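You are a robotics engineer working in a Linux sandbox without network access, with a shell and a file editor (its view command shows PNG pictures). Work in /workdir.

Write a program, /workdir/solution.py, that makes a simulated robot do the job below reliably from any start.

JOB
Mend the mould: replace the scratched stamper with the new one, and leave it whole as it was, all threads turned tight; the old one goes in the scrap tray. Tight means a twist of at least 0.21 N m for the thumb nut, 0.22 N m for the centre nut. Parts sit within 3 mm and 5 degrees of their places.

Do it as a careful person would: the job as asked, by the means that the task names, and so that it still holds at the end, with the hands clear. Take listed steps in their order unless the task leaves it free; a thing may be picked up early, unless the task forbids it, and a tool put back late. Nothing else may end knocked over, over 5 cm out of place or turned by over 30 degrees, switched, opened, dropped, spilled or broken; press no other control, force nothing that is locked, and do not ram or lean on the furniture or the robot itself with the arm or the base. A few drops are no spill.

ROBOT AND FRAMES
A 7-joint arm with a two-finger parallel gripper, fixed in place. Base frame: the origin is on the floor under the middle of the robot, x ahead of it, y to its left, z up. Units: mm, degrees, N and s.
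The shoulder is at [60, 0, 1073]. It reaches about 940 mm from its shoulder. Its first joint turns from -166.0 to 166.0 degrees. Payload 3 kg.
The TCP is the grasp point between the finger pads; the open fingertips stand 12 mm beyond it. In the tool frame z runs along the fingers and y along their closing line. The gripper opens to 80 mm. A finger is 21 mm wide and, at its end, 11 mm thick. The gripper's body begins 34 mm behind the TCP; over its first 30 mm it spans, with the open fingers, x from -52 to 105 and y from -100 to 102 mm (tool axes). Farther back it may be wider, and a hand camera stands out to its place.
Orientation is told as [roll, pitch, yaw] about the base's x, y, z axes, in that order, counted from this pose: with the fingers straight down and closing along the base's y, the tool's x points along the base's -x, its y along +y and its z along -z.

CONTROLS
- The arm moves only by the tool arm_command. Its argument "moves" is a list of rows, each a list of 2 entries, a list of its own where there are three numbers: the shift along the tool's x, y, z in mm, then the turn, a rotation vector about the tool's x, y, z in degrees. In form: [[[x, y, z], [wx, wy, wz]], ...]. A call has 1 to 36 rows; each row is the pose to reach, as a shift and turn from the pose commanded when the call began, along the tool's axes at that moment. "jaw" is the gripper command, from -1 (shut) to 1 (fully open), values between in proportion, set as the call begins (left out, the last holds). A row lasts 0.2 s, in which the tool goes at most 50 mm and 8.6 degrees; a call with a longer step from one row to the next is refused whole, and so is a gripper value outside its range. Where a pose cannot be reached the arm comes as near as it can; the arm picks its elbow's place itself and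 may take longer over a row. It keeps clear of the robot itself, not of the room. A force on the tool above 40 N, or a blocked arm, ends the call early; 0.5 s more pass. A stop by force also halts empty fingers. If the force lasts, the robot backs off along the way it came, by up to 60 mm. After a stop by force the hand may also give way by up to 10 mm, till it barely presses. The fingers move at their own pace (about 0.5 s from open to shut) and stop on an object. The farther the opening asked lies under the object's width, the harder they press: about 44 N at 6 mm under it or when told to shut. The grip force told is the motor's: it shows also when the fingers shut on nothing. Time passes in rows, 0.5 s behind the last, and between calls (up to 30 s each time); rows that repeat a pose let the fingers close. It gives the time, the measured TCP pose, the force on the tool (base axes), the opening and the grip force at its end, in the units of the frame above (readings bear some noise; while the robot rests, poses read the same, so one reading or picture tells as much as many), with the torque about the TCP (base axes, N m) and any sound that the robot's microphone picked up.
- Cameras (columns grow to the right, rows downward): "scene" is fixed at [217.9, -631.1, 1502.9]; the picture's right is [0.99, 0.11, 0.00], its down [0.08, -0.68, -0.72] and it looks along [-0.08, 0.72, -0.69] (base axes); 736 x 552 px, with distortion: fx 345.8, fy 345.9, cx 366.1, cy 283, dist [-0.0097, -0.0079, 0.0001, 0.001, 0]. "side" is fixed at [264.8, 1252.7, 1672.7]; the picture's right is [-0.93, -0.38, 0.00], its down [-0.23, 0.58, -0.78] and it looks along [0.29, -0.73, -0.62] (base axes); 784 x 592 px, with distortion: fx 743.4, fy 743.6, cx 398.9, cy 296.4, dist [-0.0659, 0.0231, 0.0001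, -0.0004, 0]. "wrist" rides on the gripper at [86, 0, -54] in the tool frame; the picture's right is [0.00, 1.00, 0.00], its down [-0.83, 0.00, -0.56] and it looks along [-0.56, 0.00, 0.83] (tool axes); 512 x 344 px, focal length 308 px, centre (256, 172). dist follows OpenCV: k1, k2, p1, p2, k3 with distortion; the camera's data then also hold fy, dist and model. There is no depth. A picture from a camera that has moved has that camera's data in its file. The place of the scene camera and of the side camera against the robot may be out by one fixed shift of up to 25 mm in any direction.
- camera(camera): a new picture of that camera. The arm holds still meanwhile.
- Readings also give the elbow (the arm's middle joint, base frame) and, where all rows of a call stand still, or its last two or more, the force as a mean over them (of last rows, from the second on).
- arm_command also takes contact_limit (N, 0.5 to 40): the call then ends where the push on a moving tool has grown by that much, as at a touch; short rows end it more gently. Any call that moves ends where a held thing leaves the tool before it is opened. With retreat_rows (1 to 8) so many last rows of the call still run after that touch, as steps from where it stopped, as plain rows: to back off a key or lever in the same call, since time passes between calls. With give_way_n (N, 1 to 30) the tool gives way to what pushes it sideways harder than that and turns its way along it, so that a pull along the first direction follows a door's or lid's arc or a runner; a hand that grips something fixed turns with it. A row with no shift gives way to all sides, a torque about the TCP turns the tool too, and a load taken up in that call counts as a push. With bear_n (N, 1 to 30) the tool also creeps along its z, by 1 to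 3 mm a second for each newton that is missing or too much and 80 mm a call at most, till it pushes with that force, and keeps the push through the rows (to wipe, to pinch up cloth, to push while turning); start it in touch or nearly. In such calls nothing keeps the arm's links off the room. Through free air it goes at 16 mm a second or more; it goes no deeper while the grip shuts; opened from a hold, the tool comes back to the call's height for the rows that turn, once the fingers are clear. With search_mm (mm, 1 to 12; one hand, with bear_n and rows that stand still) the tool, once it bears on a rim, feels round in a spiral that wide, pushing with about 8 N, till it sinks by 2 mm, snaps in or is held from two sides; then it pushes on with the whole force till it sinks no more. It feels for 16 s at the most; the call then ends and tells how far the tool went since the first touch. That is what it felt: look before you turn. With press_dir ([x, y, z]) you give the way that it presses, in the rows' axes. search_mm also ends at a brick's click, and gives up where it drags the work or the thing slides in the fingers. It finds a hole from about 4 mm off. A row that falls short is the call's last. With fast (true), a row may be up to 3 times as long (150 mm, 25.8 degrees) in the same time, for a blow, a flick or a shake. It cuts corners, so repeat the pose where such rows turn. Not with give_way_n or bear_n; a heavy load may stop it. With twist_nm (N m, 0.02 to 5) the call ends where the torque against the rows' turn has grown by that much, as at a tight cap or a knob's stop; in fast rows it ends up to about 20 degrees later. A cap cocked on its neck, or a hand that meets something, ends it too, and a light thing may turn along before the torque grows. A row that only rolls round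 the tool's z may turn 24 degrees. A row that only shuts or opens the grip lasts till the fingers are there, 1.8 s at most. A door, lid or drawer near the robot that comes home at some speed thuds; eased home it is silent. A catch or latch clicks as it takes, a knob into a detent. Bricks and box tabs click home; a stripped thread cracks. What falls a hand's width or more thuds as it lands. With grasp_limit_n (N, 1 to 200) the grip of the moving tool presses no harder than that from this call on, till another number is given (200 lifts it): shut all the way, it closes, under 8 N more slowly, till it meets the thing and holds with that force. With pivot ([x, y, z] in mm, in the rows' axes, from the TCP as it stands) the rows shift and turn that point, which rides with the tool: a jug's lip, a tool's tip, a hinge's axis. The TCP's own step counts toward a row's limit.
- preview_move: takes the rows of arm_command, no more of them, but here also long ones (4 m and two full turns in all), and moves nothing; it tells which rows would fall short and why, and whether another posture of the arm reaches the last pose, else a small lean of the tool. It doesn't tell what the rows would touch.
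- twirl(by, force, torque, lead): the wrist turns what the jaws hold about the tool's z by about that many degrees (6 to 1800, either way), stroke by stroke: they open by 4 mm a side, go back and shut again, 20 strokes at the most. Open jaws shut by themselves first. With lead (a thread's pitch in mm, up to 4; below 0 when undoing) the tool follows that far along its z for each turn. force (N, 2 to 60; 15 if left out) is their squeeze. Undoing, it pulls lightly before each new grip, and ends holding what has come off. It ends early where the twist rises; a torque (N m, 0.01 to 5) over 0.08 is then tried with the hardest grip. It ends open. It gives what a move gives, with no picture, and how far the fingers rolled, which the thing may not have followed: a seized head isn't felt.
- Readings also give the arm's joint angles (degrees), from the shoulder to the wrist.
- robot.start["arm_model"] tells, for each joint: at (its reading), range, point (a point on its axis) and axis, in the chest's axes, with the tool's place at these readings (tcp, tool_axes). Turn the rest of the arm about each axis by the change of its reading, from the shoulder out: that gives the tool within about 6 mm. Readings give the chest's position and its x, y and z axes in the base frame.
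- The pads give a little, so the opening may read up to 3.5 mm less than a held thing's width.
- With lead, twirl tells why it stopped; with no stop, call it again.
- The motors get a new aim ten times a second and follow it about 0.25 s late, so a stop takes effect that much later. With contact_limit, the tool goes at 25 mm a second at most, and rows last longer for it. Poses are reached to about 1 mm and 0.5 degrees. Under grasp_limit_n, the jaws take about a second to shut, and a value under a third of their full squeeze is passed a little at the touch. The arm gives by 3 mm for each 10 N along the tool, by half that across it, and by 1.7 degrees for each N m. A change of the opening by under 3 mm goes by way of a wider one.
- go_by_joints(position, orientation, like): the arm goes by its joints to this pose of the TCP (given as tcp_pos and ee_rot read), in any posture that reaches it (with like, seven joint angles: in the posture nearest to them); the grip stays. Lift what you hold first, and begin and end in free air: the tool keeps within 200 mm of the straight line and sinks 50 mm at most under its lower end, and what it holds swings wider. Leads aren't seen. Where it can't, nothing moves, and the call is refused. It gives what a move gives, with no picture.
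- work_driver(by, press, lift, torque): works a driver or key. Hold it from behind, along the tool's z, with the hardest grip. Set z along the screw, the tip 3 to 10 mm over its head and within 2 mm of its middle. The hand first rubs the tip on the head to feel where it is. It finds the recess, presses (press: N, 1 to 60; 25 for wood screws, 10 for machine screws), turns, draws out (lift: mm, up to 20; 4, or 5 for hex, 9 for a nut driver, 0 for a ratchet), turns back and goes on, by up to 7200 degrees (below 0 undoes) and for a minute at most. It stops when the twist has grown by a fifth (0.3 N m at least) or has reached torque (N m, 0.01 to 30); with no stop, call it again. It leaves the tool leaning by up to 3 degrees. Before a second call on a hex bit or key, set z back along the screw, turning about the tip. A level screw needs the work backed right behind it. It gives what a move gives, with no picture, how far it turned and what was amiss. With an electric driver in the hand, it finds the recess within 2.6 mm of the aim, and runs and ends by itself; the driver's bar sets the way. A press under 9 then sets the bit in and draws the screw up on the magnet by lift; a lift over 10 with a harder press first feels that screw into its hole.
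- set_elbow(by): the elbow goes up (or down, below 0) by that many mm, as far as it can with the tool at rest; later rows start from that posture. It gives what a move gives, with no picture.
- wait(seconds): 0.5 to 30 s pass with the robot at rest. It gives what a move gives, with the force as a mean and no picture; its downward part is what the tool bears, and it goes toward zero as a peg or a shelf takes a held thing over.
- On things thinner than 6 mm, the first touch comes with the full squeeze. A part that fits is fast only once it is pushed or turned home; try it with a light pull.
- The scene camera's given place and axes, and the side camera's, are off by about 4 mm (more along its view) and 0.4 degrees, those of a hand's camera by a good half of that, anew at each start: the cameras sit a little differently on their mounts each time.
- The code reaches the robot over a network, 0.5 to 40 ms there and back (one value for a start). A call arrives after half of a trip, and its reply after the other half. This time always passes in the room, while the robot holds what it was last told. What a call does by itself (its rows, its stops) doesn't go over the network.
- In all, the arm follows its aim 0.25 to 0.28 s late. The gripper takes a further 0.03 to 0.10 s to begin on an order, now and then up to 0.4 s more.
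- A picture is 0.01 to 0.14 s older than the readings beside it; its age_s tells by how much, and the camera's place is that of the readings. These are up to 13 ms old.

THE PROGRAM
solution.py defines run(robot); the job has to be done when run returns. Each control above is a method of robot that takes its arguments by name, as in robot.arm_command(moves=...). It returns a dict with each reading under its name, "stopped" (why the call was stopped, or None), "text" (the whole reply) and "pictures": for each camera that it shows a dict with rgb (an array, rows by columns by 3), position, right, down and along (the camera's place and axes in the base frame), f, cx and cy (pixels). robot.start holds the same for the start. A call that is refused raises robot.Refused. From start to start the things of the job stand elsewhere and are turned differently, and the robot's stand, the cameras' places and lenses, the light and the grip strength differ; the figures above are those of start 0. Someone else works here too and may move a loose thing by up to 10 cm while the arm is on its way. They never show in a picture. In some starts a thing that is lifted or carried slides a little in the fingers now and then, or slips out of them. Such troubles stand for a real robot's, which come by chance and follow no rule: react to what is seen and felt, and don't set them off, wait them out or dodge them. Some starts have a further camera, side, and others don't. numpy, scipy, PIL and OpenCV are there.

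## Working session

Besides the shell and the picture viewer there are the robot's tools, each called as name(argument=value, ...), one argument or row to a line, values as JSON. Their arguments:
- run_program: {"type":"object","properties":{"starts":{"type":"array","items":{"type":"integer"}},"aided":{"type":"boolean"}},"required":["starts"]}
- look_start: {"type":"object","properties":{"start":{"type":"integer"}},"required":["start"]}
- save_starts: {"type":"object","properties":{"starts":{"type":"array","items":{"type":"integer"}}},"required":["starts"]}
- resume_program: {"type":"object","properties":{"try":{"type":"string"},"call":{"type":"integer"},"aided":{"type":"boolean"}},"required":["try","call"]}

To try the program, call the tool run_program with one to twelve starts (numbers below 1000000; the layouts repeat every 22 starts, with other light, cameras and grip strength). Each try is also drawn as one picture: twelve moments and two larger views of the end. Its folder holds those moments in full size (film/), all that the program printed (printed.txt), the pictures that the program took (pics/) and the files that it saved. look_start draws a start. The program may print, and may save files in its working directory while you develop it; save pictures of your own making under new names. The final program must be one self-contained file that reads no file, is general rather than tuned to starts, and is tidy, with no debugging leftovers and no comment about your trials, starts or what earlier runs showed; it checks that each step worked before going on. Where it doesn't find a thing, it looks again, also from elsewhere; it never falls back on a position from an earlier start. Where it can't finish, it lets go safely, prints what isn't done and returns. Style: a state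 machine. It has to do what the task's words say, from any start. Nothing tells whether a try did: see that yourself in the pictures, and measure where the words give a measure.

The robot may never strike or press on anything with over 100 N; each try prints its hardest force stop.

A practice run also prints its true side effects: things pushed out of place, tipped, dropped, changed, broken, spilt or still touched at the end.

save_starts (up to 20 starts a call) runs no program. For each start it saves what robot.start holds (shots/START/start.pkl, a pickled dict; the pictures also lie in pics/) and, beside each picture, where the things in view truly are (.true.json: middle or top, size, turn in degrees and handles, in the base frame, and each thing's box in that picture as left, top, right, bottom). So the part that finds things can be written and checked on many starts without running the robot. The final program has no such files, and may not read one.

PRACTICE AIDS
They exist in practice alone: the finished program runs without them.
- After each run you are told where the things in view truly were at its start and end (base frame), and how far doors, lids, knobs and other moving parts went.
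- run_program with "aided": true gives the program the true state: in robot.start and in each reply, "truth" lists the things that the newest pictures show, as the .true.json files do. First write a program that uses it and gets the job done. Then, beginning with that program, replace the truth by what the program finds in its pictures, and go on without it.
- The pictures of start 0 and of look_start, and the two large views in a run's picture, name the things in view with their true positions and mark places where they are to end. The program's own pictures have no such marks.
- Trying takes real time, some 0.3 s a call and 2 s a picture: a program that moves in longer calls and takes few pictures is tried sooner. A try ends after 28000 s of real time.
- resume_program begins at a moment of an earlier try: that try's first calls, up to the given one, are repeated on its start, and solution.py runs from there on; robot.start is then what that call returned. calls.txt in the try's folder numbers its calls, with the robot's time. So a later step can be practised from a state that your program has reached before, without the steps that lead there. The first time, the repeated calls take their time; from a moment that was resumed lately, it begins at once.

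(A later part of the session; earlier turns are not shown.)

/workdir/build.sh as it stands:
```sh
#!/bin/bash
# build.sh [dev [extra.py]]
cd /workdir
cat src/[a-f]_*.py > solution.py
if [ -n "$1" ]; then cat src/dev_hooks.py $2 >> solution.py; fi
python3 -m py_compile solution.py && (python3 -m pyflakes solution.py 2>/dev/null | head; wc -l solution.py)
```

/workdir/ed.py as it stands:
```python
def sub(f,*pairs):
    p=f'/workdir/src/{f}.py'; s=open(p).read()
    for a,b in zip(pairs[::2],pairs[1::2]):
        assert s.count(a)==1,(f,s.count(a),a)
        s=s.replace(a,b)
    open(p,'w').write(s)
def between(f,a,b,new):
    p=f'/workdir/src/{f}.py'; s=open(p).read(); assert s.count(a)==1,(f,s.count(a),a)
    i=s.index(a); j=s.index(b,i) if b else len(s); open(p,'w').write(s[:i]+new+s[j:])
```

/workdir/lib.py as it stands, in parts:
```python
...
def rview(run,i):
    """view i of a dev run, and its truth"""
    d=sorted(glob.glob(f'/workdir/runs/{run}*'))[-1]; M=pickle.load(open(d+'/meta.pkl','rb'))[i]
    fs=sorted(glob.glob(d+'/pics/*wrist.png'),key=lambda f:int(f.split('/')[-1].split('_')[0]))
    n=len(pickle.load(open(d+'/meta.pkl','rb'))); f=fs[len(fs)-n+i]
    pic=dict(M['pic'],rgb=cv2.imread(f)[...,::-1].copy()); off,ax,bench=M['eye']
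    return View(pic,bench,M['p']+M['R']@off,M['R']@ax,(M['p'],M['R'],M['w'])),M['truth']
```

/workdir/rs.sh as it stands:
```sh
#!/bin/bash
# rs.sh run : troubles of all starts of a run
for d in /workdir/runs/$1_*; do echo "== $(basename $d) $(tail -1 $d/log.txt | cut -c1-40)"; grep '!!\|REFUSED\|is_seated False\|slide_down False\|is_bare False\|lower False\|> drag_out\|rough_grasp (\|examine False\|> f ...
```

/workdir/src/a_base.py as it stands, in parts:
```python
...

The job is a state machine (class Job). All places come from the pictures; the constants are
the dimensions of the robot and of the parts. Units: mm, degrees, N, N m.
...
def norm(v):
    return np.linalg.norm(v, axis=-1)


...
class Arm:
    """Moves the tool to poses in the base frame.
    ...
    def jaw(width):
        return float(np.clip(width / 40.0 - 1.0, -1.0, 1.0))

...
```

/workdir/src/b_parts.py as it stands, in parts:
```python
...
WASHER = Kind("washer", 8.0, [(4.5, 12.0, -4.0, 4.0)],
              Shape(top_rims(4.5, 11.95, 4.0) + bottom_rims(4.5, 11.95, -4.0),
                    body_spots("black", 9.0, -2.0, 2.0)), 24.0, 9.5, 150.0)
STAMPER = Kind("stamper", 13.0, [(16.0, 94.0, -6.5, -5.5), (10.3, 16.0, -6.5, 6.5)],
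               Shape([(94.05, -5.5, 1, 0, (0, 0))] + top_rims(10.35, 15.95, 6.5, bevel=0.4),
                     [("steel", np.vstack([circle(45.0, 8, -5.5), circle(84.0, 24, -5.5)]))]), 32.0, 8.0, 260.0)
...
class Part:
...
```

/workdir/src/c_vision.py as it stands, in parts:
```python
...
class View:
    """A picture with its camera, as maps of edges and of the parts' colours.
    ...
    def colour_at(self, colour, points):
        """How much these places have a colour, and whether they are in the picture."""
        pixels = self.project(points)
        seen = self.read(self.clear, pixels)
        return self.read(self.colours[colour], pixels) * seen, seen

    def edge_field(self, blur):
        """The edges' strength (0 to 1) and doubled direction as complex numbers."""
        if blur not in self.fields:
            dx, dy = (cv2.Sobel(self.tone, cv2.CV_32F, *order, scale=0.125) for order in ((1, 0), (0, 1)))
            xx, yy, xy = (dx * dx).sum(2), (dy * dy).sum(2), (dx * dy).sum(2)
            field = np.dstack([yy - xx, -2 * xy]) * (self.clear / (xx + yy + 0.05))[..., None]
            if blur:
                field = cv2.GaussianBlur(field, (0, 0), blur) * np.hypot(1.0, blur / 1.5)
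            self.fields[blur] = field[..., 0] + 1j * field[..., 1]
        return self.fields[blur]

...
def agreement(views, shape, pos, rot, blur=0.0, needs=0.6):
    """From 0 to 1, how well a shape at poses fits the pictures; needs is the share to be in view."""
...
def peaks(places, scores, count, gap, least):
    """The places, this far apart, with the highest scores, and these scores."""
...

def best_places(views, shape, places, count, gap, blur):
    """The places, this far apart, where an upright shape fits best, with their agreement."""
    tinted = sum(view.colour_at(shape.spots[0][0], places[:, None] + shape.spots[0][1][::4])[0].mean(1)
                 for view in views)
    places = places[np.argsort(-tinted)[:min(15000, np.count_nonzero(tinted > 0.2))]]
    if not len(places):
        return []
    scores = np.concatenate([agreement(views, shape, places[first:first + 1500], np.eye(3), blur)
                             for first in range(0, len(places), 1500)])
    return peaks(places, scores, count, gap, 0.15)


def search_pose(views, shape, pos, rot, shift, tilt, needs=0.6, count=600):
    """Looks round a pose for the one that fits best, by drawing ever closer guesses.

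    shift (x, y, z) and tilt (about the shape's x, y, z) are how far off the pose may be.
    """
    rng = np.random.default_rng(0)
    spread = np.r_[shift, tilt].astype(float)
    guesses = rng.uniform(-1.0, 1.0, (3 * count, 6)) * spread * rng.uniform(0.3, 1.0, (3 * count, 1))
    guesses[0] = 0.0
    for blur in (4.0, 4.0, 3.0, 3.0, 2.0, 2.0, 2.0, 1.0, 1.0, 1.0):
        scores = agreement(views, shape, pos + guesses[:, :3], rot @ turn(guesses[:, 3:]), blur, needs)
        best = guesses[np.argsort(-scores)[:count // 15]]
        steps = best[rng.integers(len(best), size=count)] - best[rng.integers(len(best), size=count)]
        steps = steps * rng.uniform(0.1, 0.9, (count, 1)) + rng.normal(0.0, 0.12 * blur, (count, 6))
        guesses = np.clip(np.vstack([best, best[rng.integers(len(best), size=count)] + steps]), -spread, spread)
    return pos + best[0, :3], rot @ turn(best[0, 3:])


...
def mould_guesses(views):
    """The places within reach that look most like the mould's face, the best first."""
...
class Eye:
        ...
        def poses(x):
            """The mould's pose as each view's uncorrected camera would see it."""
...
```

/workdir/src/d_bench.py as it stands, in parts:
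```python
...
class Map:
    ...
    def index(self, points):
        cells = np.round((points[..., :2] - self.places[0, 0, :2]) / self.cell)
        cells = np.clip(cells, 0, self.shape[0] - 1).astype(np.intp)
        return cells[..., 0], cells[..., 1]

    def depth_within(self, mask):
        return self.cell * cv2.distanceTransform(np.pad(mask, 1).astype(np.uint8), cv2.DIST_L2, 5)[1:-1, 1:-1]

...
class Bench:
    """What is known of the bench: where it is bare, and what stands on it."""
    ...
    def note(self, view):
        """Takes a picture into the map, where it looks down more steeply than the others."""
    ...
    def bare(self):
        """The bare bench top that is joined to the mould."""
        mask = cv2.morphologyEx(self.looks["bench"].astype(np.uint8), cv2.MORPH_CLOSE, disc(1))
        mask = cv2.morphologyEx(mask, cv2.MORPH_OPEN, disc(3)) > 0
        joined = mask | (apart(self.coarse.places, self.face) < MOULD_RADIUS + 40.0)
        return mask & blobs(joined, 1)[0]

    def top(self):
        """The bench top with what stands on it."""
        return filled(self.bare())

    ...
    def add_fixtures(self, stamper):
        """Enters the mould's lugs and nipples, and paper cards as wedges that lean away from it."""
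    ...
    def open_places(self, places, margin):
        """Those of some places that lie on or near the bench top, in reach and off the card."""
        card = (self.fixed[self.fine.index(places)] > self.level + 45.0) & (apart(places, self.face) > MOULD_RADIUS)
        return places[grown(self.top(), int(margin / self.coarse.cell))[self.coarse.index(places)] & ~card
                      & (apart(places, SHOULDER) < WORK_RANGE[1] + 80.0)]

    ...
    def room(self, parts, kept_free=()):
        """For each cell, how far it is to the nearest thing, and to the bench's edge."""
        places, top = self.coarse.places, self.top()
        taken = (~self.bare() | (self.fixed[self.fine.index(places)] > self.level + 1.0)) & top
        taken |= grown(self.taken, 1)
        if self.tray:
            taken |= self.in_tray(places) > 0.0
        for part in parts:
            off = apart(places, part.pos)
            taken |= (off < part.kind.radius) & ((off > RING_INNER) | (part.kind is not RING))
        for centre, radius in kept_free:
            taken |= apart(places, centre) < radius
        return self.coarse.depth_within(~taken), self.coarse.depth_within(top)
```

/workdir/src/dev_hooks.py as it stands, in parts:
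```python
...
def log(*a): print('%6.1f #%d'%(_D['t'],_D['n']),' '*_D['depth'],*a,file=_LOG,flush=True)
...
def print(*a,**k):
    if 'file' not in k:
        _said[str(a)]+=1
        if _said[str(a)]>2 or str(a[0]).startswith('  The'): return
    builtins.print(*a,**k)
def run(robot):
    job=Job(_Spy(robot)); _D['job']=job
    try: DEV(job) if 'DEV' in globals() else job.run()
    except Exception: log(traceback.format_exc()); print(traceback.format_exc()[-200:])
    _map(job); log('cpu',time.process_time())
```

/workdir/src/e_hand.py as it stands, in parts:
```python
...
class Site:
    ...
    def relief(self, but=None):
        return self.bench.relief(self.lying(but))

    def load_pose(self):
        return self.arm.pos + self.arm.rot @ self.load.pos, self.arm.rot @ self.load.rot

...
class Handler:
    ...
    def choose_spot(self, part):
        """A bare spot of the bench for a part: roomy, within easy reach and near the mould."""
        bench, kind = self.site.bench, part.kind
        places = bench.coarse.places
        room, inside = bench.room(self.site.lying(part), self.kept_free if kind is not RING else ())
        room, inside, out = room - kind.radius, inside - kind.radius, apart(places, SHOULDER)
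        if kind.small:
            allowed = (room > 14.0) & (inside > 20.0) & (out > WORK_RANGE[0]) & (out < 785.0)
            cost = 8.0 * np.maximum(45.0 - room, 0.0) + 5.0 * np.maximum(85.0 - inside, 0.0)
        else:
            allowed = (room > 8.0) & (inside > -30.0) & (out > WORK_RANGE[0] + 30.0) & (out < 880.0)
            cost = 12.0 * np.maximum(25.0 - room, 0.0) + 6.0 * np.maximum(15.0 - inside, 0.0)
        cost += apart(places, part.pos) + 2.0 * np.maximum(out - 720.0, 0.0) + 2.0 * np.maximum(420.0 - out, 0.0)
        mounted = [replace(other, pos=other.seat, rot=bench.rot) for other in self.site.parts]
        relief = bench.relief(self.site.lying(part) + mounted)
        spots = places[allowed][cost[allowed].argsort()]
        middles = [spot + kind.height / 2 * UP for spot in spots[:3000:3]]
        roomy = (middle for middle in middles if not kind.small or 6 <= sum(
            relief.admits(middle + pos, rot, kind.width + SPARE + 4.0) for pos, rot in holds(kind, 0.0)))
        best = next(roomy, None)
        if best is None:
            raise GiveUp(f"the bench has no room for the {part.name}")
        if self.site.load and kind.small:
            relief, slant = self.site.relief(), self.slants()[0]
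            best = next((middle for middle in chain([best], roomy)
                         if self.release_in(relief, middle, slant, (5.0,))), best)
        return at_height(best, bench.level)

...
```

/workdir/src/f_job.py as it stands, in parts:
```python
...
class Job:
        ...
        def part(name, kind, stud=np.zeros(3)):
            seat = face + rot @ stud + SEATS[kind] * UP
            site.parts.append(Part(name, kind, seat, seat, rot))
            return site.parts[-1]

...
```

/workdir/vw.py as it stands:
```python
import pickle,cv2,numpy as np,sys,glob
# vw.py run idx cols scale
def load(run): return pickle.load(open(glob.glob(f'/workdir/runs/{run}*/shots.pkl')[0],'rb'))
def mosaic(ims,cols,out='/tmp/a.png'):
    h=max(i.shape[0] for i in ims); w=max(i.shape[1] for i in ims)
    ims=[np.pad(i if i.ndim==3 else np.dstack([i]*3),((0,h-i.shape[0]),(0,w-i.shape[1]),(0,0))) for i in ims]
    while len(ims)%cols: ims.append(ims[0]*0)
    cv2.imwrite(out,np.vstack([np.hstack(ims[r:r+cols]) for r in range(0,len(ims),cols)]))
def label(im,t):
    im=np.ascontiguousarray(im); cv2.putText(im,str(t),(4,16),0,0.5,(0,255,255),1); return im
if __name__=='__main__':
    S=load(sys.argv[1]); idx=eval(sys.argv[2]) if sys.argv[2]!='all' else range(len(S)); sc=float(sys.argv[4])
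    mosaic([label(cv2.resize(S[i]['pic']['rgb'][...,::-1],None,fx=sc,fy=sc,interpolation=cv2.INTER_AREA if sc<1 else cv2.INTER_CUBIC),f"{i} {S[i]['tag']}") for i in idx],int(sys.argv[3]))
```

```bash
cd /workdir; for s in 25 32 36 38 39 41; do echo $s; tail -2 runs/027_start$s/log.txt | cut -c1-150; cat runs/027_start$s/printed.txt | head -3; done; python3 - <<'E'
import cv2,numpy as np
a=cv2.imread('runs/027_start29/map30.png'); a=cv2.resize(a,None,fx=2,fy=2,interpolation=0)[100:700,0:800]
b=cv2.imread('shots/7/pics/000_scene.png')
H=max(a.shape[0],b.shape[0]); pad=lambda x:np.pad(x,((0,H-x.shape[0]),(0,0),(0,0)))
cv2.imwrite('/tmp/a.png',np.hstack([pad(a),pad(b)]))
E
```

```text
25
  72.8 #37    . 3 [0. 0. 0. 0. 0. 0.] {'jaw': -1.0, 'grasp_limit_n': 200} -> [721.1, 400.8, 811.5] [0.0, 0.1, -63.7] F [0.16, 0.14, 0.63] m T [-0.1, 0
  76.0 #38    . 13 [  -0.   -0.   -1.   -0.   -0. -280.]  -> [723.0, 399.5, 812.4] [0.0, 0.4, -143.5] F [3.6, 1.0, 0.4]  T [-0.02, -0.02, 0.04] w 29.0
32
  73.6 #35    . 3 [0. 0. 0. 0. 0. 0.] {'jaw': -1.0, 'grasp_limit_n': 200} -> [672.7, 499.3, 813.3] [0.2, 0.0, -55.9] F [0.64, 0.24, 0.71] m T [0.13, -
  76.7 #36    . 13 [  -0.    0.   -1.   -0.    0. -280.]  -> [671.2, 500.4, 813.3] [0.2, 0.0, -135.5] F [1.2, 0.7, 2.0]  T [-0.02, 0.02, 0.0] w 29.4 3
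36
  27.4 #16    fit [ 3.1 -3.  -0.9] tilt 0.4 score 0.70
  27.4 #16    fit [ 6.  -0.3  0.7] tilt 0.5 score 0.89
38
  47.6 #23    . 6 [115.7  20.6  -0.7   0.5   8.   -3.6]  -> [377.3, -75.4, 1070.9] [0.0, 12.1, -12.9] F [0.3, -1.0, -0.6]  T [0.0, -0.04, 0.0] w 80.1 
  47.6 #24    shot 11
39
  26.9 #15    . 16 [-72.5 -16.5  11.2 -16.7  20.  -78.8]  -> [536.7, 358.5, 930.2] [-0.2, -0.2, -147.8] F [-0.4, -0.1, -0.2]  T [0.01, 0.0, -0.02] w 8
  26.9 #16    shot 7
41
  43.3 #20    shot 9
  46.8 #21    . 14 [ 409.8 -100.3   28.6   -1.3   -0.    19.4]  -> [324.2, -145.4, 1061.1] [0.1, 4.0, -29.0] F [0.9, 0.0, -0.6]  T [0.0, 0.04, 0.0] w 
```

View /tmp/a.png

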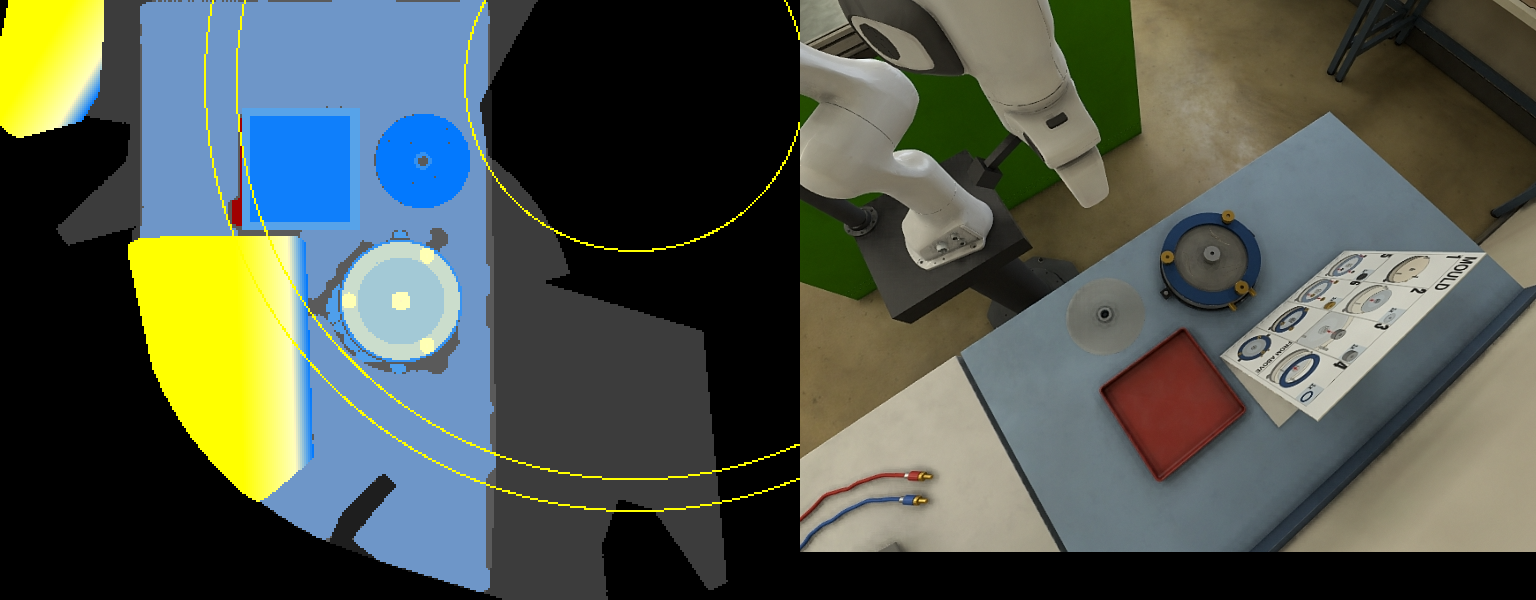

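```bash
cd /workdir; free -m; sed -i "s/log('cpu',time.process_time())/log('cpu',round(time.process_time()),'MB',__import__('resource').getrusage(0).ru_maxrss>>10)/" src/dev_hooks.py; python3 - <<'E'
import cv2,numpy as np
a=cv2.imread('runs/027_start29/map30.png'); a=cv2.resize(a,None,fx=2,fy=2,interpolation=0)
cv2.imwrite('/tmp/a.png',a)
E
grep -n '^ *[0-9.]* #[0-9]* *\. ' runs/027_start29/log.txt | sed -n '9,16p' | cut -c1-140
```

```text
               total        used        free      shared  buff/cache   available
Mem:            3987         449        3444          13         355        3537
Swap:              0           0           0
30:  33.5 #17    . 29 [-318.6  243.  -131.3   -7.2   -1.9  208.6]  -> [120.9, -379.4, 1067.7] [0.2, 4.1, -80.5] F [0.4, 0.2, -0.9]  T [-0.02
32:  37.2 #19    . 12 [-274.1 -198.3  -19.2   -1.1   -0.    16.7]  -> [-30.9, -684.1, 1066.8] [-0.1, 4.0, -97.5] F [-0.9, -0.5, -0.6]  T [0.
34:  41.1 #21    . 14 [ 393.  -120.5   27.5   -1.6    0.    22.1]  -> [-98.7, -276.0, 1067.3] [-0.2, 4.0, -119.6] F [0.9, 0.2, -0.9]  T [0.0
36:  46.6 #23    . 21 [ 425.9  499.4   29.7    7.1   -0.  -102.1]  -> [546.4, -152.5, 1065.6] [0.3, 4.2, -17.1] F [-0.2, -0.1, 0.3]  T [-0.0
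40:  52.0 #25    . 15 [ 223.6 -353.9  155.1   -6.3    5.6   51.7]  -> [218.0, -420.7, 928.4] [0.3, 10.1, -69.2] F [0.2, 0.4, -0.4]  T [0.0, 
45:  55.3 #27    . 9 [-172.3  -71.3 -157.9   -1.    -2.     6.2]  -> [221.7, -629.9, 1052.2] [0.2, 8.2, -75.7] F [-0.2, 0.5, -1.0]  T [-0.02
51:  57.0 #29   . 3 [0. 0. 0. 0. 0. 0.] {'jaw': 1.0} -> [222.0, -629.7, 1052.1] [0.2, 8.1, -75.7] F [-0.05, 0.07, 0.06] m T [0.0, 0.0, 0.0] 
52:  59.1 #30   . 7 [  4.9   0.  -34.7   0.   -0.   -0. ] {'contact_limit': 12.0} -> [221.0, -629.6, 1087.6] [0.2, 8.1, -75.7] F [0.8, -0.6,
```

View /tmp/a.png

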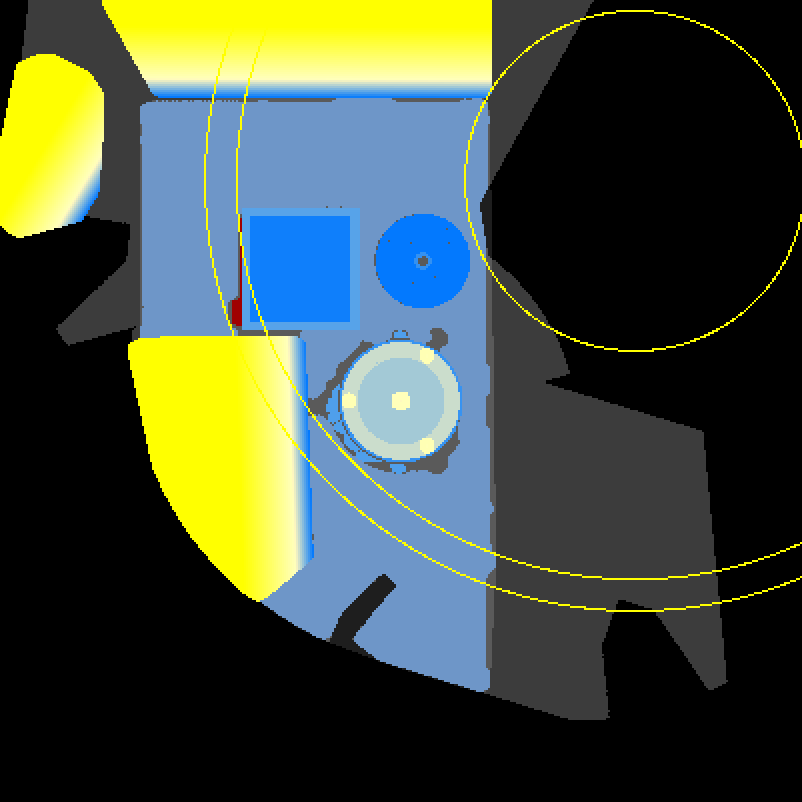

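```bash
cd /workdir; python3 - <<'E'
from ed import *
sub('d_bench','''        places, top = self.coarse.places, self.top()
        taken = (~self.bare() | (self.fixed[self.fine.index(places)] > self.level + 1.0)) & top
''','''        places, inside = self.coarse.places, self.coarse.depth_within(self.top())
        taken = (~self.bare() | (self.fixed[self.fine.index(places)] > self.level + 1.0)) & (inside > 20.0)
''','''self.coarse.depth_within(~taken), self.coarse.depth_within(top)''','''self.coarse.depth_within(~taken), inside''')
sub('e_hand','''(room > 8.0) & (inside > -30.0)''','''(room > 4.0) & (inside > -42.0)''')
E
grep -n 'choose_spot clamp' -A1 runs/02[67]_*/log.txt | grep '<' | cut -c1-100 | awk '!s[substr($0,1,20)]++'; sed -n '/met something/,+1p' runs/027_start27/log.txt | cut -c1-200; grep -B9 'met something' runs/027_start27/log.txt | cut -c1-220
```

```text
runs/026_start11/log.txt-49-  57.1 #28   < choose_spot [536.   -6.4 740. ] 
runs/026_start15/log.txt-47-  55.7 #26   < choose_spot [586.2 633.8 739.5] 
runs/026_start18/log.txt-49-  57.7 #28   < choose_spot [602.1 -64.2 739.8] 
runs/026_start2/log.txt-51-  61.0 #30   < choose_spot [540.8  -5.5 740.5] 
runs/026_start21/log.txt-49-  56.6 #28   < choose_spot [632.4 633.7 740.2] 
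runs/026_start4/log.txt-51-  61.8 #30   < choose_spot [470.3 671.4 739.7] 
runs/026_start6/log.txt-47-  55.6 #26   < choose_spot [535.5  98.5 739.6] 
runs/026_start9/log.txt-49-  58.6 #28   < choose_spot [859.6  62.4 740.6] 
runs/027_start23/log.txt-51-  64.0 #30   < choose_spot [440.2  -6.1 739.9] 
runs/027_start25/log.txt-51-  59.9 #30   < choose_spot [585.7 -51.  739.6] 
runs/027_start27/log.txt-49-  60.1 #28   < choose_spot [485.8 684.2 739.5] 
runs/027_start28/log.txt-47-  59.5 #26   < choose_spot [536.   97.7 740.3] 
runs/027_start30/log.txt-49-  60.3 #28   < choose_spot [445.3  89.  739.6] 
runs/027_start32/log.txt-49-  60.5 #28   < choose_spot [536.2  47.7 739.6] 
runs/027_start34/log.txt-47-  59.3 #26   < choose_spot [586.4 633.6 739.3] 
  71.8 #33    !! unscrew Trouble the fingers met something on their way down
  71.8 #33  > free_hand
  64.5 #30   < is_bare True 
  64.5 #30  < survey _ 
  64.5 #30  > unscrew_thumb_nuts
  64.5 #30   > unscrew thumb nut 1
  64.5 #30    > plan thumb nut 1
  64.5 #30    < plan Strokes(lean=0.0, least=np.float64(-95.0), most=np.float64(185.0)) 
  65.9 #31    . 3 [0. 0. 0. 0. 0. 0.] {'jaw': 0.050000000000000044} -> [444.5, 611.3, 1043.0] [0.2, 2.0, 58.3] F [0.05, -0.09, -0.1] m T [-0.01, 0.04, 0.01] w 41.8 0.0 
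  69.9 #32    . 17 [  77.4 -263.2  210.4   -2.1   -1.3  117.6]  -> [621.9, 401.0, 837.4] [0.0, 0.1, -59.5] F [0.4, -0.2, -0.1]  T [0.03, 0.0, 0.02] w 41.8 0.0 
  71.8 #33    . 7 [-0.1 -0.  24.6 -0.  -0.   0. ] {'contact_limit': 5.0} -> [621.7, 401.1, 822.2] [0.5, -0.2, -59.3] F [-0.4, 0.3, -0.5]  T [-0.01, 0.03, 0.03] w 41.8 0.1 stopped in row 7: CONTACT
  71.8 #33    !! unscrew Trouble the fingers met something on their way down
```

```bash
cd /workdir; ./build.sh dev
```

```text
2160 solution.py
```

run_program(
  starts=[29,25,32,36,38,39,41,42],
  aided=true,
)

```text
start 29: the program ran to its end; ended at 1376 s after 807 calls; force stops 0; side effects: none; picture: runs/028_start29/film.png
truly, at the start (base frame, mm): stamper middle [221.0, -425.0, 746.0], turned -166.0 degrees; clamp ring middle [500.0, -468.0, 786.0], turned 180.0 degrees; thick washer middle [500.0, -572.0, 795.0], turned 180.0 degrees; thick washer middle [590.0, -416.0, 795.0], turned 180.0 degrees; thick washer middle [410.0, -416.0, 795.0], turned -180.0 degrees; thumb nut middle [500.0, -572.0, 807.0], turned -180.0 degrees; thumb nut middle [590.0, -416.0, 807.0], turned -180.0 degrees; thumb nut middle [410.0, -416.0, 807.0], turned 180.0 degrees; centre nut middle [500.0, -468.0, 801.0], turned 180.0 degrees; scratched stamper middle [500.0, -468.0, 786.0], turned 180.0 degrees; scrap tray top [235.0, -670.0, 744.0], turned -180.0 degrees
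truly, at the end (base frame, mm): stamper middle [500.0, -468.0, 786.0], turned -151.0 degrees; clamp ring middle [500.0, -468.0, 786.0], turned 180.0 degrees; thick washer middle [500.0, -572.0, 795.0], turned -172.0 degrees; thick washer middle [590.0, -415.0, 795.0], turned -165.0 degrees; thick washer middle [410.0, -415.0, 795.0], turned 165.0 degrees; thumb nut middle [500.0, -572.0, 807.0], turned -135.0 degrees; thumb nut middle [590.0, -416.0, 807.0], turned -45.0 degrees; thumb nut middle [410.0, -416.0, 807.0], turned -162.0 degrees; centre nut middle [500.0, -468.0, 801.0], turned -165.0 degrees; scratched stamper middle [234.0, -666.0, 750.0], turned 151.0 degrees; scrap tray top [235.0, -670.0, 744.0], turned -180.0 degrees; leaflet middle [592.0, -748.0, 873.0], turned -178.0 degrees; scrap tray middle [235.0, -670.0, 751.0], turned -180.0 degrees
FIT_WASHERS: the fingers hold 0 mm in place of 24 mm
The mould is mended.

start 25: the program ran to its end; ended at 1336 s after 763 calls; force stops 0; side effects: none; picture: runs/028_start25/film.png
truly, at the start (base frame, mm): stamper middle [523.0, 194.0, 746.0], turned -11.0 degrees; clamp ring middle [618.0, 400.0, 786.0], turned -90.0 degrees; thick washer middle [722.0, 400.0, 795.0], turned -90.0 degrees; thick washer middle [566.0, 490.0, 795.0], turned -90.0 degrees; thick washer middle [566.0, 310.0, 795.0], turned -90.0 degrees; thumb nut middle [722.0, 400.0, 807.0], turned -90.0 degrees; thumb nut middle [566.0, 490.0, 807.0], turned -90.0 degrees; thumb nut middle [566.0, 310.0, 807.0], turned -90.0 degrees; centre nut middle [618.0, 400.0, 801.0], turned -90.0 degrees; scratched stamper middle [618.0, 400.0, 786.0], turned -90.0 degrees; scrap tray top [820.0, 135.0, 744.0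], turned -90.0 degrees
truly, at the end (base frame, mm): stamper middle [618.0, 400.0, 786.0], turned -11.0 degrees; clamp ring middle [618.0, 400.0, 786.0], turned -90.0 degrees; thick washer middle [722.0, 400.0, 795.0], turned -105.0 degrees; thick washer middle [565.0, 490.0, 795.0], turned -89.0 degrees; thick washer middle [566.0, 309.0, 795.0], turned -119.0 degrees; thumb nut middle [722.0, 400.0, 807.0], turned -90.0 degrees; thumb nut middle [566.0, 490.0, 807.0], turned -22.0 degrees; thumb nut middle [566.0, 310.0, 807.0], turned -69.0 degrees; centre nut middle [618.0, 400.0, 801.0], turned -24.0 degrees; scratched stamper middle [818.0, 135.0, 750.0], turned -105.0 degrees; scrap tray top [820.0, 135.0, 744.0], turned -90.0 degrees; leaflet middle [899.0, 561.0, 873.0], turned -83.0 degrees; scrap tray middle [820.0, 135.0, 751.0], turned -90.0 degrees
The mould is mended.

start 32: the program ran to its end; ended at 1404 s after 796 calls; force stops 0; side effects: none; picture: runs/028_start32/film.png
truly, at the start (base frame, mm): stamper middle [483.0, 286.0, 746.0], turned -5.0 degrees; clamp ring middle [568.0, 500.0, 786.0], turned -90.0 degrees; thick washer middle [672.0, 500.0, 795.0], turned -90.0 degrees; thick washer middle [516.0, 590.0, 795.0], turned -90.0 degrees; thick washer middle [516.0, 410.0, 795.0], turned -90.0 degrees; thumb nut middle [672.0, 500.0, 807.0], turned -90.0 degrees; thumb nut middle [516.0, 590.0, 807.0], turned -90.0 degrees; thumb nut middle [516.0, 410.0, 807.0], turned -90.0 degrees; centre nut middle [568.0, 500.0, 801.0], turned -90.0 degrees; scratched stamper middle [568.0, 500.0, 786.0], turned -90.0 degrees; scrap tray top [770.0, 235.0, 744.0], turned -90.0 degrees
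truly, at the end (base frame, mm): stamper middle [569.0, 500.0, 786.0], turned -5.0 degrees; clamp ring middle [569.0, 499.0, 786.0], turned -90.0 degrees; thick washer middle [672.0, 499.0, 795.0], turned -103.0 degrees; thick washer middle [516.0, 590.0, 795.0], turned -120.0 degrees; thick washer middle [516.0, 410.0, 795.0], turned -114.0 degrees; thumb nut middle [672.0, 500.0, 807.0], turned -55.0 degrees; thumb nut middle [516.0, 590.0, 807.0], turned -112.0 degrees; thumb nut middle [516.0, 410.0, 807.0], turned -145.0 degrees; centre nut middle [568.0, 500.0, 801.0], turned -32.0 degrees; scratched stamper middle [768.0, 234.0, 750.0], turned -101.0 degrees; scrap tray top [770.0, 235.0, 744.0], turned -90.0 degrees; leaflet middle [877.0, 644.0, 873.0], turned -103.0 degrees; scrap tray middle [770.0, 235.0, 751.0], turned -90.0 degrees
SCREW_ON_CENTRE_NUT: the fingers hold 0 mm in place of 38 mm
FIT_RING: the part has slipped out of the fingers
SCREW_ON_THUMB_NUTS: the part has slipped out of the fingers
The mould is mended.

start 36: the program ran to its end; ended at 1335 s after 759 calls; force stops 0; side effects: none; picture: runs/028_start36/film.png
truly, at the start (base frame, mm): stamper middle [418.0, 250.0, 746.0], turned -93.0 degrees; clamp ring middle [468.0, 500.0, 786.0], turned -90.0 degrees; thick washer middle [572.0, 500.0, 795.0], turned -90.0 degrees; thick washer middle [416.0, 590.0, 795.0], turned -90.0 degrees; thick washer middle [416.0, 410.0, 795.0], turned -90.0 degrees; thumb nut middle [572.0, 500.0, 807.0], turned -90.0 degrees; thumb nut middle [416.0, 590.0, 807.0], turned -90.0 degrees; thumb nut middle [416.0, 410.0, 807.0], turned -90.0 degrees; centre nut middle [468.0, 500.0, 801.0], turned -90.0 degrees;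 scratched stamper middle [468.0, 500.0, 786.0], turned -90.0 degrees; scrap tray top [670.0, 235.0, 744.0], turned -90.0 degrees; scrap tray middle [670.0, 235.0, 751.0], turned -90.0 degrees
truly, at the end (base frame, mm): stamper middle [468.0, 500.0, 786.0], turned -79.0 degrees; clamp ring middle [468.0, 501.0, 786.0], turned -90.0 degrees; thick washer middle [572.0, 500.0, 795.0], turned -90.0 degrees; thick washer middle [416.0, 590.0, 795.0], turned -61.0 degrees; thick washer middle [416.0, 410.0, 795.0], turned -46.0 degrees; thumb nut middle [572.0, 500.0, 807.0], turned -13.0 degrees; thumb nut middle [416.0, 590.0, 807.0], turned 65.0 degrees; thumb nut middle [416.0, 410.0, 807.0], turned -166.0 degrees; centre nut middle [468.0, 500.0, 801.0], turned -136.0 degrees; scratched stamper middle [669.0, 235.0, 750.0], turned -104.0 degrees; scrap tray top [670.0, 235.0, 744.0], turned -90.0 degrees; leaflet middle [771.0, 582.0, 873.0], turned -89.0 degrees; scrap tray middle [670.0, 235.0, 751.0], turned -90.0 degrees
The mould is mended.

start 38: the program ran to its end; ended at 1422 s after 823 calls; force stops 0; side effects: none; picture: runs/028_start38/film.png
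truly, at the start (base frame, mm): stamper middle [487.0, 214.0, 746.0], turned 77.0 degrees; clamp ring middle [568.0, 450.0, 786.0], turned -90.0 degrees; thick washer middle [672.0, 450.0, 795.0], turned -90.0 degrees; thick washer middle [516.0, 540.0, 795.0], turned -90.0 degrees; thick washer middle [516.0, 360.0, 795.0], turned -90.0 degrees; thumb nut middle [672.0, 450.0, 807.0], turned -90.0 degrees; thumb nut middle [516.0, 540.0, 807.0], turned -90.0 degrees; thumb nut middle [516.0, 360.0, 807.0], turned -90.0 degrees; centre nut middle [568.0, 450.0, 801.0], turned -90.0 degrees; scratched stamper middle [568.0, 450.0, 786.0], turned -90.0 degrees; scrap tray top [770.0, 185.0, 744.0], turned -90.0 degrees
truly, at the end (base frame, mm): stamper middle [568.0, 450.0, 786.0], turned 78.0 degrees; clamp ring middle [568.0, 450.0, 786.0], turned -90.0 degrees; thick washer middle [672.0, 450.0, 795.0], turned -106.0 degrees; thick washer middle [516.0, 540.0, 795.0], turned -75.0 degrees; thick washer middle [516.0, 359.0, 795.0], turned -119.0 degrees; thumb nut middle [672.0, 450.0, 807.0], turned 49.0 degrees; thumb nut middle [516.0, 540.0, 807.0], turned 43.0 degrees; thumb nut middle [516.0, 360.0, 807.0], turned -145.0 degrees; centre nut middle [568.0, 450.0, 801.0], turned 146.0 degrees; scratched stamper middle [769.0, 185.0, 750.0], turned -89.0 degrees; scrap tray top [770.0, 185.0, 744.0], turned -90.0 degrees; leaflet middle [857.0, 567.0, 873.0], turned -77.0 degrees; scrap tray middle [770.0, 185.0, 751.0], turned -90.0 degrees
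UNSCREW_THUMB_NUTS: the part has slipped out of the fingers
The mould is mended.

start 39: the program ran to its end; ended at 1291 s after 753 calls; force stops 0; side effects: none; picture: runs/028_start39/film.png
truly, at the start (base frame, mm): stamper middle [449.0, 103.0, 746.0], turned 50.0 degrees; clamp ring middle [518.0, 350.0, 786.0], turned -90.0 degrees; thick washer middle [622.0, 350.0, 795.0], turned -90.0 degrees; thick washer middle [466.0, 440.0, 795.0], turned -90.0 degrees; thick washer middle [466.0, 260.0, 795.0], turned -90.0 degrees; thumb nut middle [622.0, 350.0, 807.0], turned -90.0 degrees; thumb nut middle [466.0, 440.0, 807.0], turned -90.0 degrees; thumb nut middle [466.0, 260.0, 807.0], turned -90.0 degrees; centre nut middle [518.0, 350.0, 801.0], turned -90.0 degrees; scratched stamper middle [518.0, 350.0, 786.0], turned -90.0 degrees; scrap tray top [720.0, 85.0, 744.0], turned -90.0 degrees
truly, at the end (base frame, mm): stamper middle [519.0, 350.0, 786.0], turned 65.0 degrees; clamp ring middle [518.0, 350.0, 786.0], turned -90.0 degrees; thick washer middle [622.0, 350.0, 795.0], turned -120.0 degrees; thick washer middle [466.0, 440.0, 795.0], turned -88.0 degrees; thick washer middle [466.0, 260.0, 795.0], turned -75.0 degrees; thumb nut middle [622.0, 350.0, 807.0], turned -36.0 degrees; thumb nut middle [466.0, 440.0, 807.0], turned -76.0 degrees; thumb nut middle [466.0, 260.0, 807.0], turned -94.0 degrees; centre nut middle [518.0, 350.0, 801.0], turned -27.0 degrees; scratched stamper middle [720.0, 85.0, 750.0], turned -105.0 degrees; scrap tray top [720.0, 85.0, 744.0], turned -90.0 degrees; leaflet middle [848.0, 489.0, 873.0], turned -90.0 degrees; scrap tray middle [720.0, 85.0, 751.0], turned -90.0 degrees
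The mould is mended.

start 41: the program ran to its end; ended at 1336 s after 781 calls; force stops 0; side effects: none; picture: runs/028_start41/film.png
truly, at the start (base frame, mm): stamper middle [496.0, 182.0, 746.0], turned 84.0 degrees; clamp ring middle [568.0, 400.0, 786.0], turned -90.0 degrees; thick washer middle [672.0, 400.0, 795.0], turned -90.0 degrees; thick washer middle [516.0, 490.0, 795.0], turned -90.0 degrees; thick washer middle [516.0, 310.0, 795.0], turned -90.0 degrees; thumb nut middle [672.0, 400.0, 807.0], turned -90.0 degrees; thumb nut middle [516.0, 490.0, 807.0], turned -90.0 degrees; thumb nut middle [516.0, 310.0, 807.0], turned -90.0 degrees; centre nut middle [568.0, 400.0, 801.0], turned -90.0 degrees; scratched stamper middle [568.0, 400.0, 786.0], turned -90.0 degrees; scrap tray top [770.0, 135.0, 744.0], turned -90.0 degrees
truly, at the end (base frame, mm): stamper middle [568.0, 400.0, 786.0], turned 83.0 degrees; clamp ring middle [568.0, 401.0, 786.0], turned -90.0 degrees; thick washer middle [671.0, 400.0, 795.0], turned -105.0 degrees; thick washer middle [516.0, 490.0, 795.0], turned -90.0 degrees; thick washer middle [516.0, 309.0, 795.0], turned -90.0 degrees; thumb nut middle [672.0, 400.0, 807.0], turned 13.0 degrees; thumb nut middle [516.0, 490.0, 807.0], turned -59.0 degrees; thumb nut middle [516.0, 310.0, 807.0], turned -119.0 degrees; centre nut middle [568.0, 400.0, 801.0], turned -47.0 degrees; scratched stamper middle [769.0, 134.0, 750.0], turned -119.0 degrees; scrap tray top [771.0, 135.0, 744.0], turned -90.0 degrees; leaflet middle [859.0, 493.0, 873.0], turned -102.0 degrees; scrap tray middle [771.0, 135.0, 751.0], turned -90.0 degrees
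The mould is mended.

start 42: the program ran to its end; ended at 1374 s after 783 calls; force stops 0; side effects: none; picture: runs/028_start42/film.png
truly, at the start (base frame, mm): stamper middle [431.0, 239.0, 746.0], turned -88.0 degrees; clamp ring middle [468.0, 500.0, 786.0], turned -90.0 degrees; thick washer middle [572.0, 500.0, 795.0], turned -90.0 degrees; thick washer middle [416.0, 590.0, 795.0], turned -90.0 degrees; thick washer middle [416.0, 410.0, 795.0], turned -90.0 degrees; thumb nut middle [572.0, 500.0, 807.0], turned -90.0 degrees; thumb nut middle [416.0, 590.0, 807.0], turned -90.0 degrees; thumb nut middle [416.0, 410.0, 807.0], turned -90.0 degrees; centre nut middle [468.0, 500.0, 801.0], turned -90.0 degrees; scratched stamper middle [468.0, 500.0, 786.0], turned -90.0 degrees; scrap tray top [670.0, 235.0, 744.0], turned -90.0 degrees; scrap tray middle [670.0, 235.0, 751.0], turned -90.0 degrees
truly, at the end (base frame, mm): stamper middle [469.0, 500.0, 786.0], turned -72.0 degrees; clamp ring middle [468.0, 500.0, 786.0], turned -90.0 degrees; thick washer middle [572.0, 500.0, 795.0], turned -90.0 degrees; thick washer middle [417.0, 590.0, 795.0], turned -90.0 degrees; thick washer middle [416.0, 410.0, 795.0], turned -90.0 degrees; thumb nut middle [572.0, 500.0, 807.0], turned 31.0 degrees; thumb nut middle [416.0, 590.0, 807.0], turned -132.0 degrees; thumb nut middle [416.0, 410.0, 807.0], turned -33.0 degrees; centre nut middle [468.0, 500.0, 801.0], turned -137.0 degrees; scratched stamper middle [668.0, 234.0, 750.0], turned -104.0 degrees; scrap tray top [670.0, 235.0, 744.0], turned -90.0 degrees; scrap tray middle [670.0, 235.0, 751.0], turned -90.0 degrees; leaflet middle [815.0, 655.0, 873.0], turned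 -109.0 degrees
The mould is mended.
```

```bash
cd /workdir; ./rs.sh 028; grep -B12 'fingers hold 0' runs/028_start29/log.txt | grep -v 'shot\|fit \[' | cut -c1-170
```

```text
== 028_start25 1336.2 #763  cpu 38 MB 483
== 028_start29 1375.7 #807  cpu 40 MB 483
 893.0 #515 > feel_for_hole
 925.4 #534 > feel_for_hole
 944.8 #545 !! take Trouble the fingers hold 0 mm in place of 24 mm
== 028_start32 1403.7 #796  cpu 43 MB 484
 705.5 #393 !! take Trouble the fingers hold 0 mm in place of 38 mm
 860.4 #482 !! draw_up Dropped the part has slipped out of the fingers
1228.1 #686 !! draw_up Dropped the part has slipped out of the fingers
== 028_start36 1334.9 #759  cpu 39 MB 486
== 028_start38 1422.2 #823  cpu 43 MB 483
 163.4 #88 !! park_load Dropped the part has slipped out of the fingers
 186.4 #100 < rough_grasp ([674.6 430.4 807.4] yaw-261/26 42.0) 
== 028_start39 1291.3 #753  cpu 43 MB 483
== 028_start41 1335.5 #781  cpu 38 MB 483
 951.1 #557 > feel_for_hole
== 028_start42 1373.5 #783  cpu 42 MB 483
 292.8 #158 < is_bare False 
 903.6 #507 > feel_for_hole
 933.1 #527 > feel_for_hole
 935.7 #540   > locate washer 3
 939.6 #541    . 16 [ -20.9 -477.5   56.2    2.7    7.6   39.5]  -> [65.2, -746.6, 824.6] [0.2, -0.1, -89.7] F [0.9, 0.9, -0.1]  T [0.01, -0.04, -0.03] w 35.8 0.2 
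 939.6 #542   < locate None [  63.3 -729.6  743.6] tilt 0.0 yaw 15.2 flat True ERR [ 0.3  1.4 -0.4] true tilt 0 yaw 165.0
 939.6 #542   > fetch washer 3 [ 500.5 -572.1  794.6] ..
 939.6 #542    > choose_grasp washer 3 [ 500.5 -572.1  794.6] .. _
 939.6 #542    < choose_grasp ([  63.3 -729.6  753.1] yaw-75/0 36.0) 
 939.6 #542    > take washer 3 [  63.3 -729.6  753.1] yaw-75/0 36.0
 940.8 #543     . 2 [ 17.3  -0.8  44.3   0.    0.  -14.9]  -> [62.9, -730.8, 780.2] [0.0, -0.1, -74.6] F [0.4, 0.1, 0.2]  T [0.05, -0.01, 0.01] w 35.8 0.1 
 942.7 #544     . 7 [ 0.2  0.1 26.7  0.   0.   0. ] {'contact_limit': 5.0} -> [62.9, -729.6, 754.2] [0.1, 0.0, -74.7] F [0.9, 0.1, 1.4]  T [0.0, 0.0, 0.03] w 35.8 0.1 
 944.8 #545     . 3 [0. 0. 0. 0. 0. 0.] {'jaw': -1.0, 'grasp_limit_n': 30} -> [62.9, -729.6, 754.3] [0.1, 0.0, -74.7] F [0.01, -0.12, 0.02] m T [0.02, 0.0, 0.0] w 0.0 28.
 944.8 #545     !! take Trouble the fingers hold 0 mm in place of 24 mm
```

View /workdir/runs/028_start29/film.png

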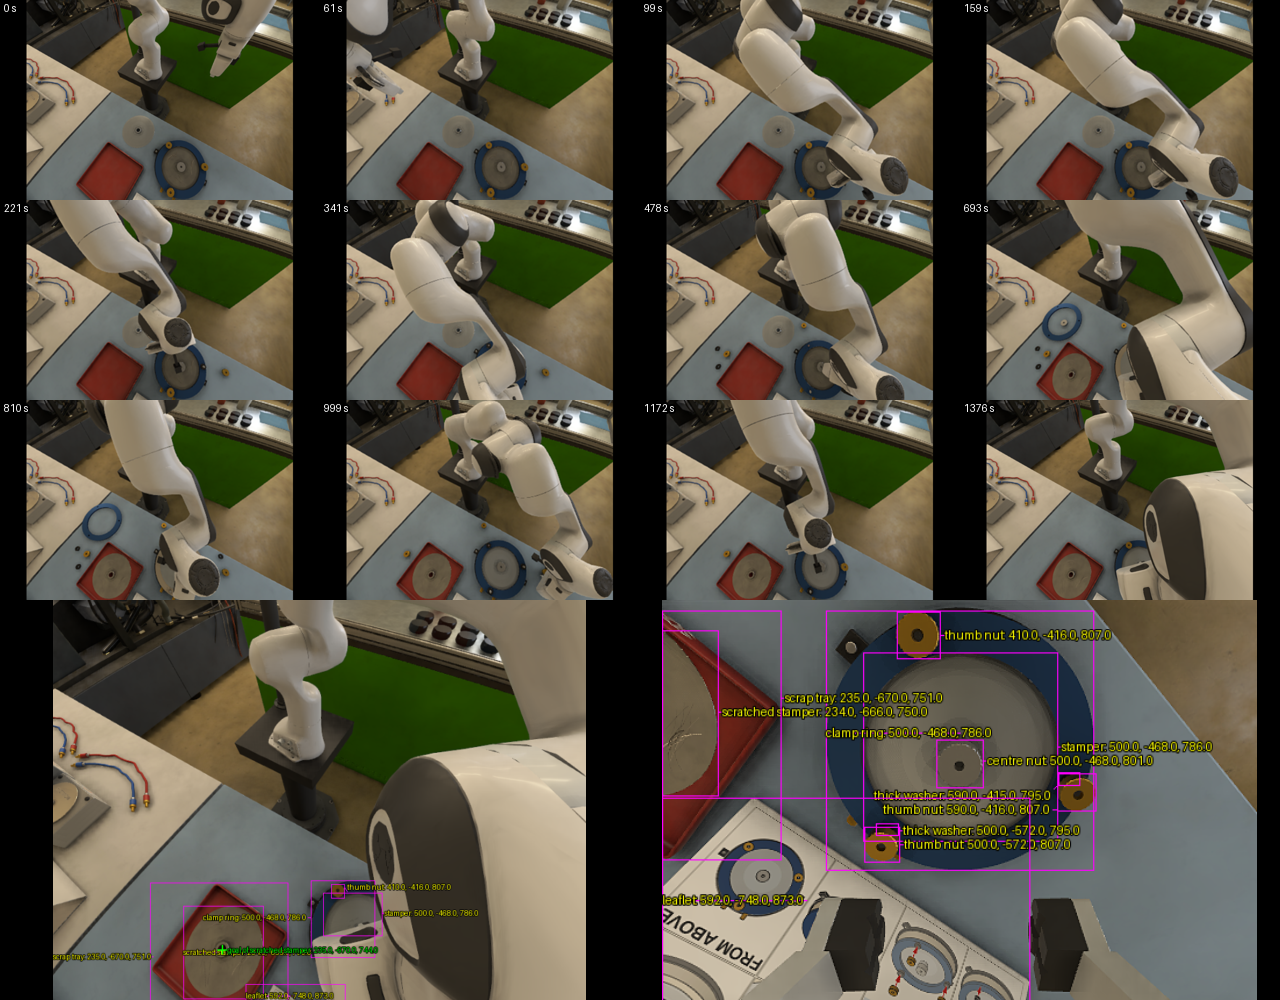

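```bash
cd /workdir; cat > t14.py <<'E'
from lib import *
import tracemalloc,resource
def rss(): return resource.getrusage(0).ru_maxrss>>10
print('base',rss())
tracemalloc.start()
def pk(n): print(n,[x>>20 for x in tracemalloc.get_traced_memory()],rss()); tracemalloc.reset_peak()
st=pickle.load(open('shots/0/start.pkl','rb'))
V=[View(p,(120,-.11)) for p in st['pictures'].values()]; pk('views')
g=mould_guesses(V); pk('guesses'); del V
vs=[rview('028_start25',i)[0] for i in range(12)]; pk('12 views')
for v in vs: v.edge_field(0.),v.edge_field(2.),v.edge_field(1.),v.edge_field(3.),v.edge_field(4.)
pk('fields')
b=Bench(np.array([618,400,780.]),np.eye(3)); pk('bench')
for v in vs: b.note(v)
pk('note')
places = b.open_places(b.coarse.places, 20.0); best_places([vs[0]],STAMPER.shape,places,1,0,2.); pk('best')
b.add_fixtures(Part('a',STAMPER,b.face,b.face,np.eye(3))); pk('fix')
b.relief([]); pk('relief')
E
python3 t14.py
```

```text
base 94
views [58, 78] 177
guesses [122, 358] 478
12 views [122, 129] 478
fields [267, 276] 478
bench [303, 355] 478
note [303, 316] 478
best [304, 327] 478
fix [304, 361] 478
relief [304, 317] 478
```

```bash
cd /workdir; python3 - <<'E'
from ed import *
between('c_vision','def best_places(','def search_pose(','''def in_batches(measure, places):
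    return np.concatenate([measure(batch) for batch in np.array_split(places, len(places) // 1500 + 1)])


def best_places(views, shape, places, count, gap, blur):
    """The places, this far apart, where an upright shape fits best, with their agreement."""
    colour, spots = shape.spots[0]
    tinted = in_batches(lambda batch: sum(view.colour_at(colour, batch[:, None] + spots[::4])[0].mean(1)
                                          for view in views), places)
    places = places[np.argsort(-tinted)[:min(15000, np.count_nonzero(tinted > 0.2))]]
    scores = in_batches(lambda batch: agreement(views, shape, batch, np.eye(3), blur), places)
    return peaks(places, scores, count, gap, 0.15)


''')
sub('c_vision','''self.fields[blur] = field[..., 0] + 1j * field[..., 1]''','''self.fields[blur] = (field[..., 0] + 1j * field[..., 1]).astype(np.complex64)''')
E
cat >> t14.py <<'E'
print(best_places([vs[0]],STAMPER.shape,places[:0],1,0,2.), best_places([vs[0]],WASHER.shape,places[:1]+5000,1,0,2.))
E
python3 t14.py
cat > dev5.py <<'E'

_send=Arm.send; _R={}
def _slippy(self,poses,bound=False,**o):
    job=_D.get('job'); site=job and job.site
    if site and site.load and self.held_width and not bound and 'bear_n' not in o:
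        rng=_R.setdefault('rng',np.random.default_rng(int(self.robot.start['tcp_pos'][0]*10+self.robot.start['joint angles'][3]*100)))
        way=poses[-1][0]-self.pos
        far=norm(way[:2])>20
        if (far or way[2]>8) and rng.random()<(0.33 if far else 0.08):
            k=int(rng.integers(0,len(poses)))
            if k and _send(self,poses[:k],bound,**o): return True
            log('INJECTED SLIP',site.load.part.name,site.load_pose()[0])
            rest=(poses[k:]+[poses[-1]]*3)[:3]; w=self.held_width; self.held_width=None
            _send(self,rest,True,jaw=self.jaw(w+8))
            self.held_width=w
            for _ in range(3): _send(self,[(self.pos,self.rot)]*3,True,jaw=-1.)
            return False
    return _send(self,poses,bound,**o)
Arm.send=_slippy
_p=print
def print(*a,**k):
    if 'slipped' not in str(a[0]) or 'file' in k: _p(*a,**k)
E
./build.sh dev dev5.py
```

```text
base 93
views [58, 78] 177
guesses [90, 127] 234
12 views [122, 129] 235
fields [202, 214] 320
bench [239, 291] 407
note [239, 251] 407
best [239, 254] 407
fix [239, 296] 409
relief [239, 252] 409
[] []
2184 solution.py
```

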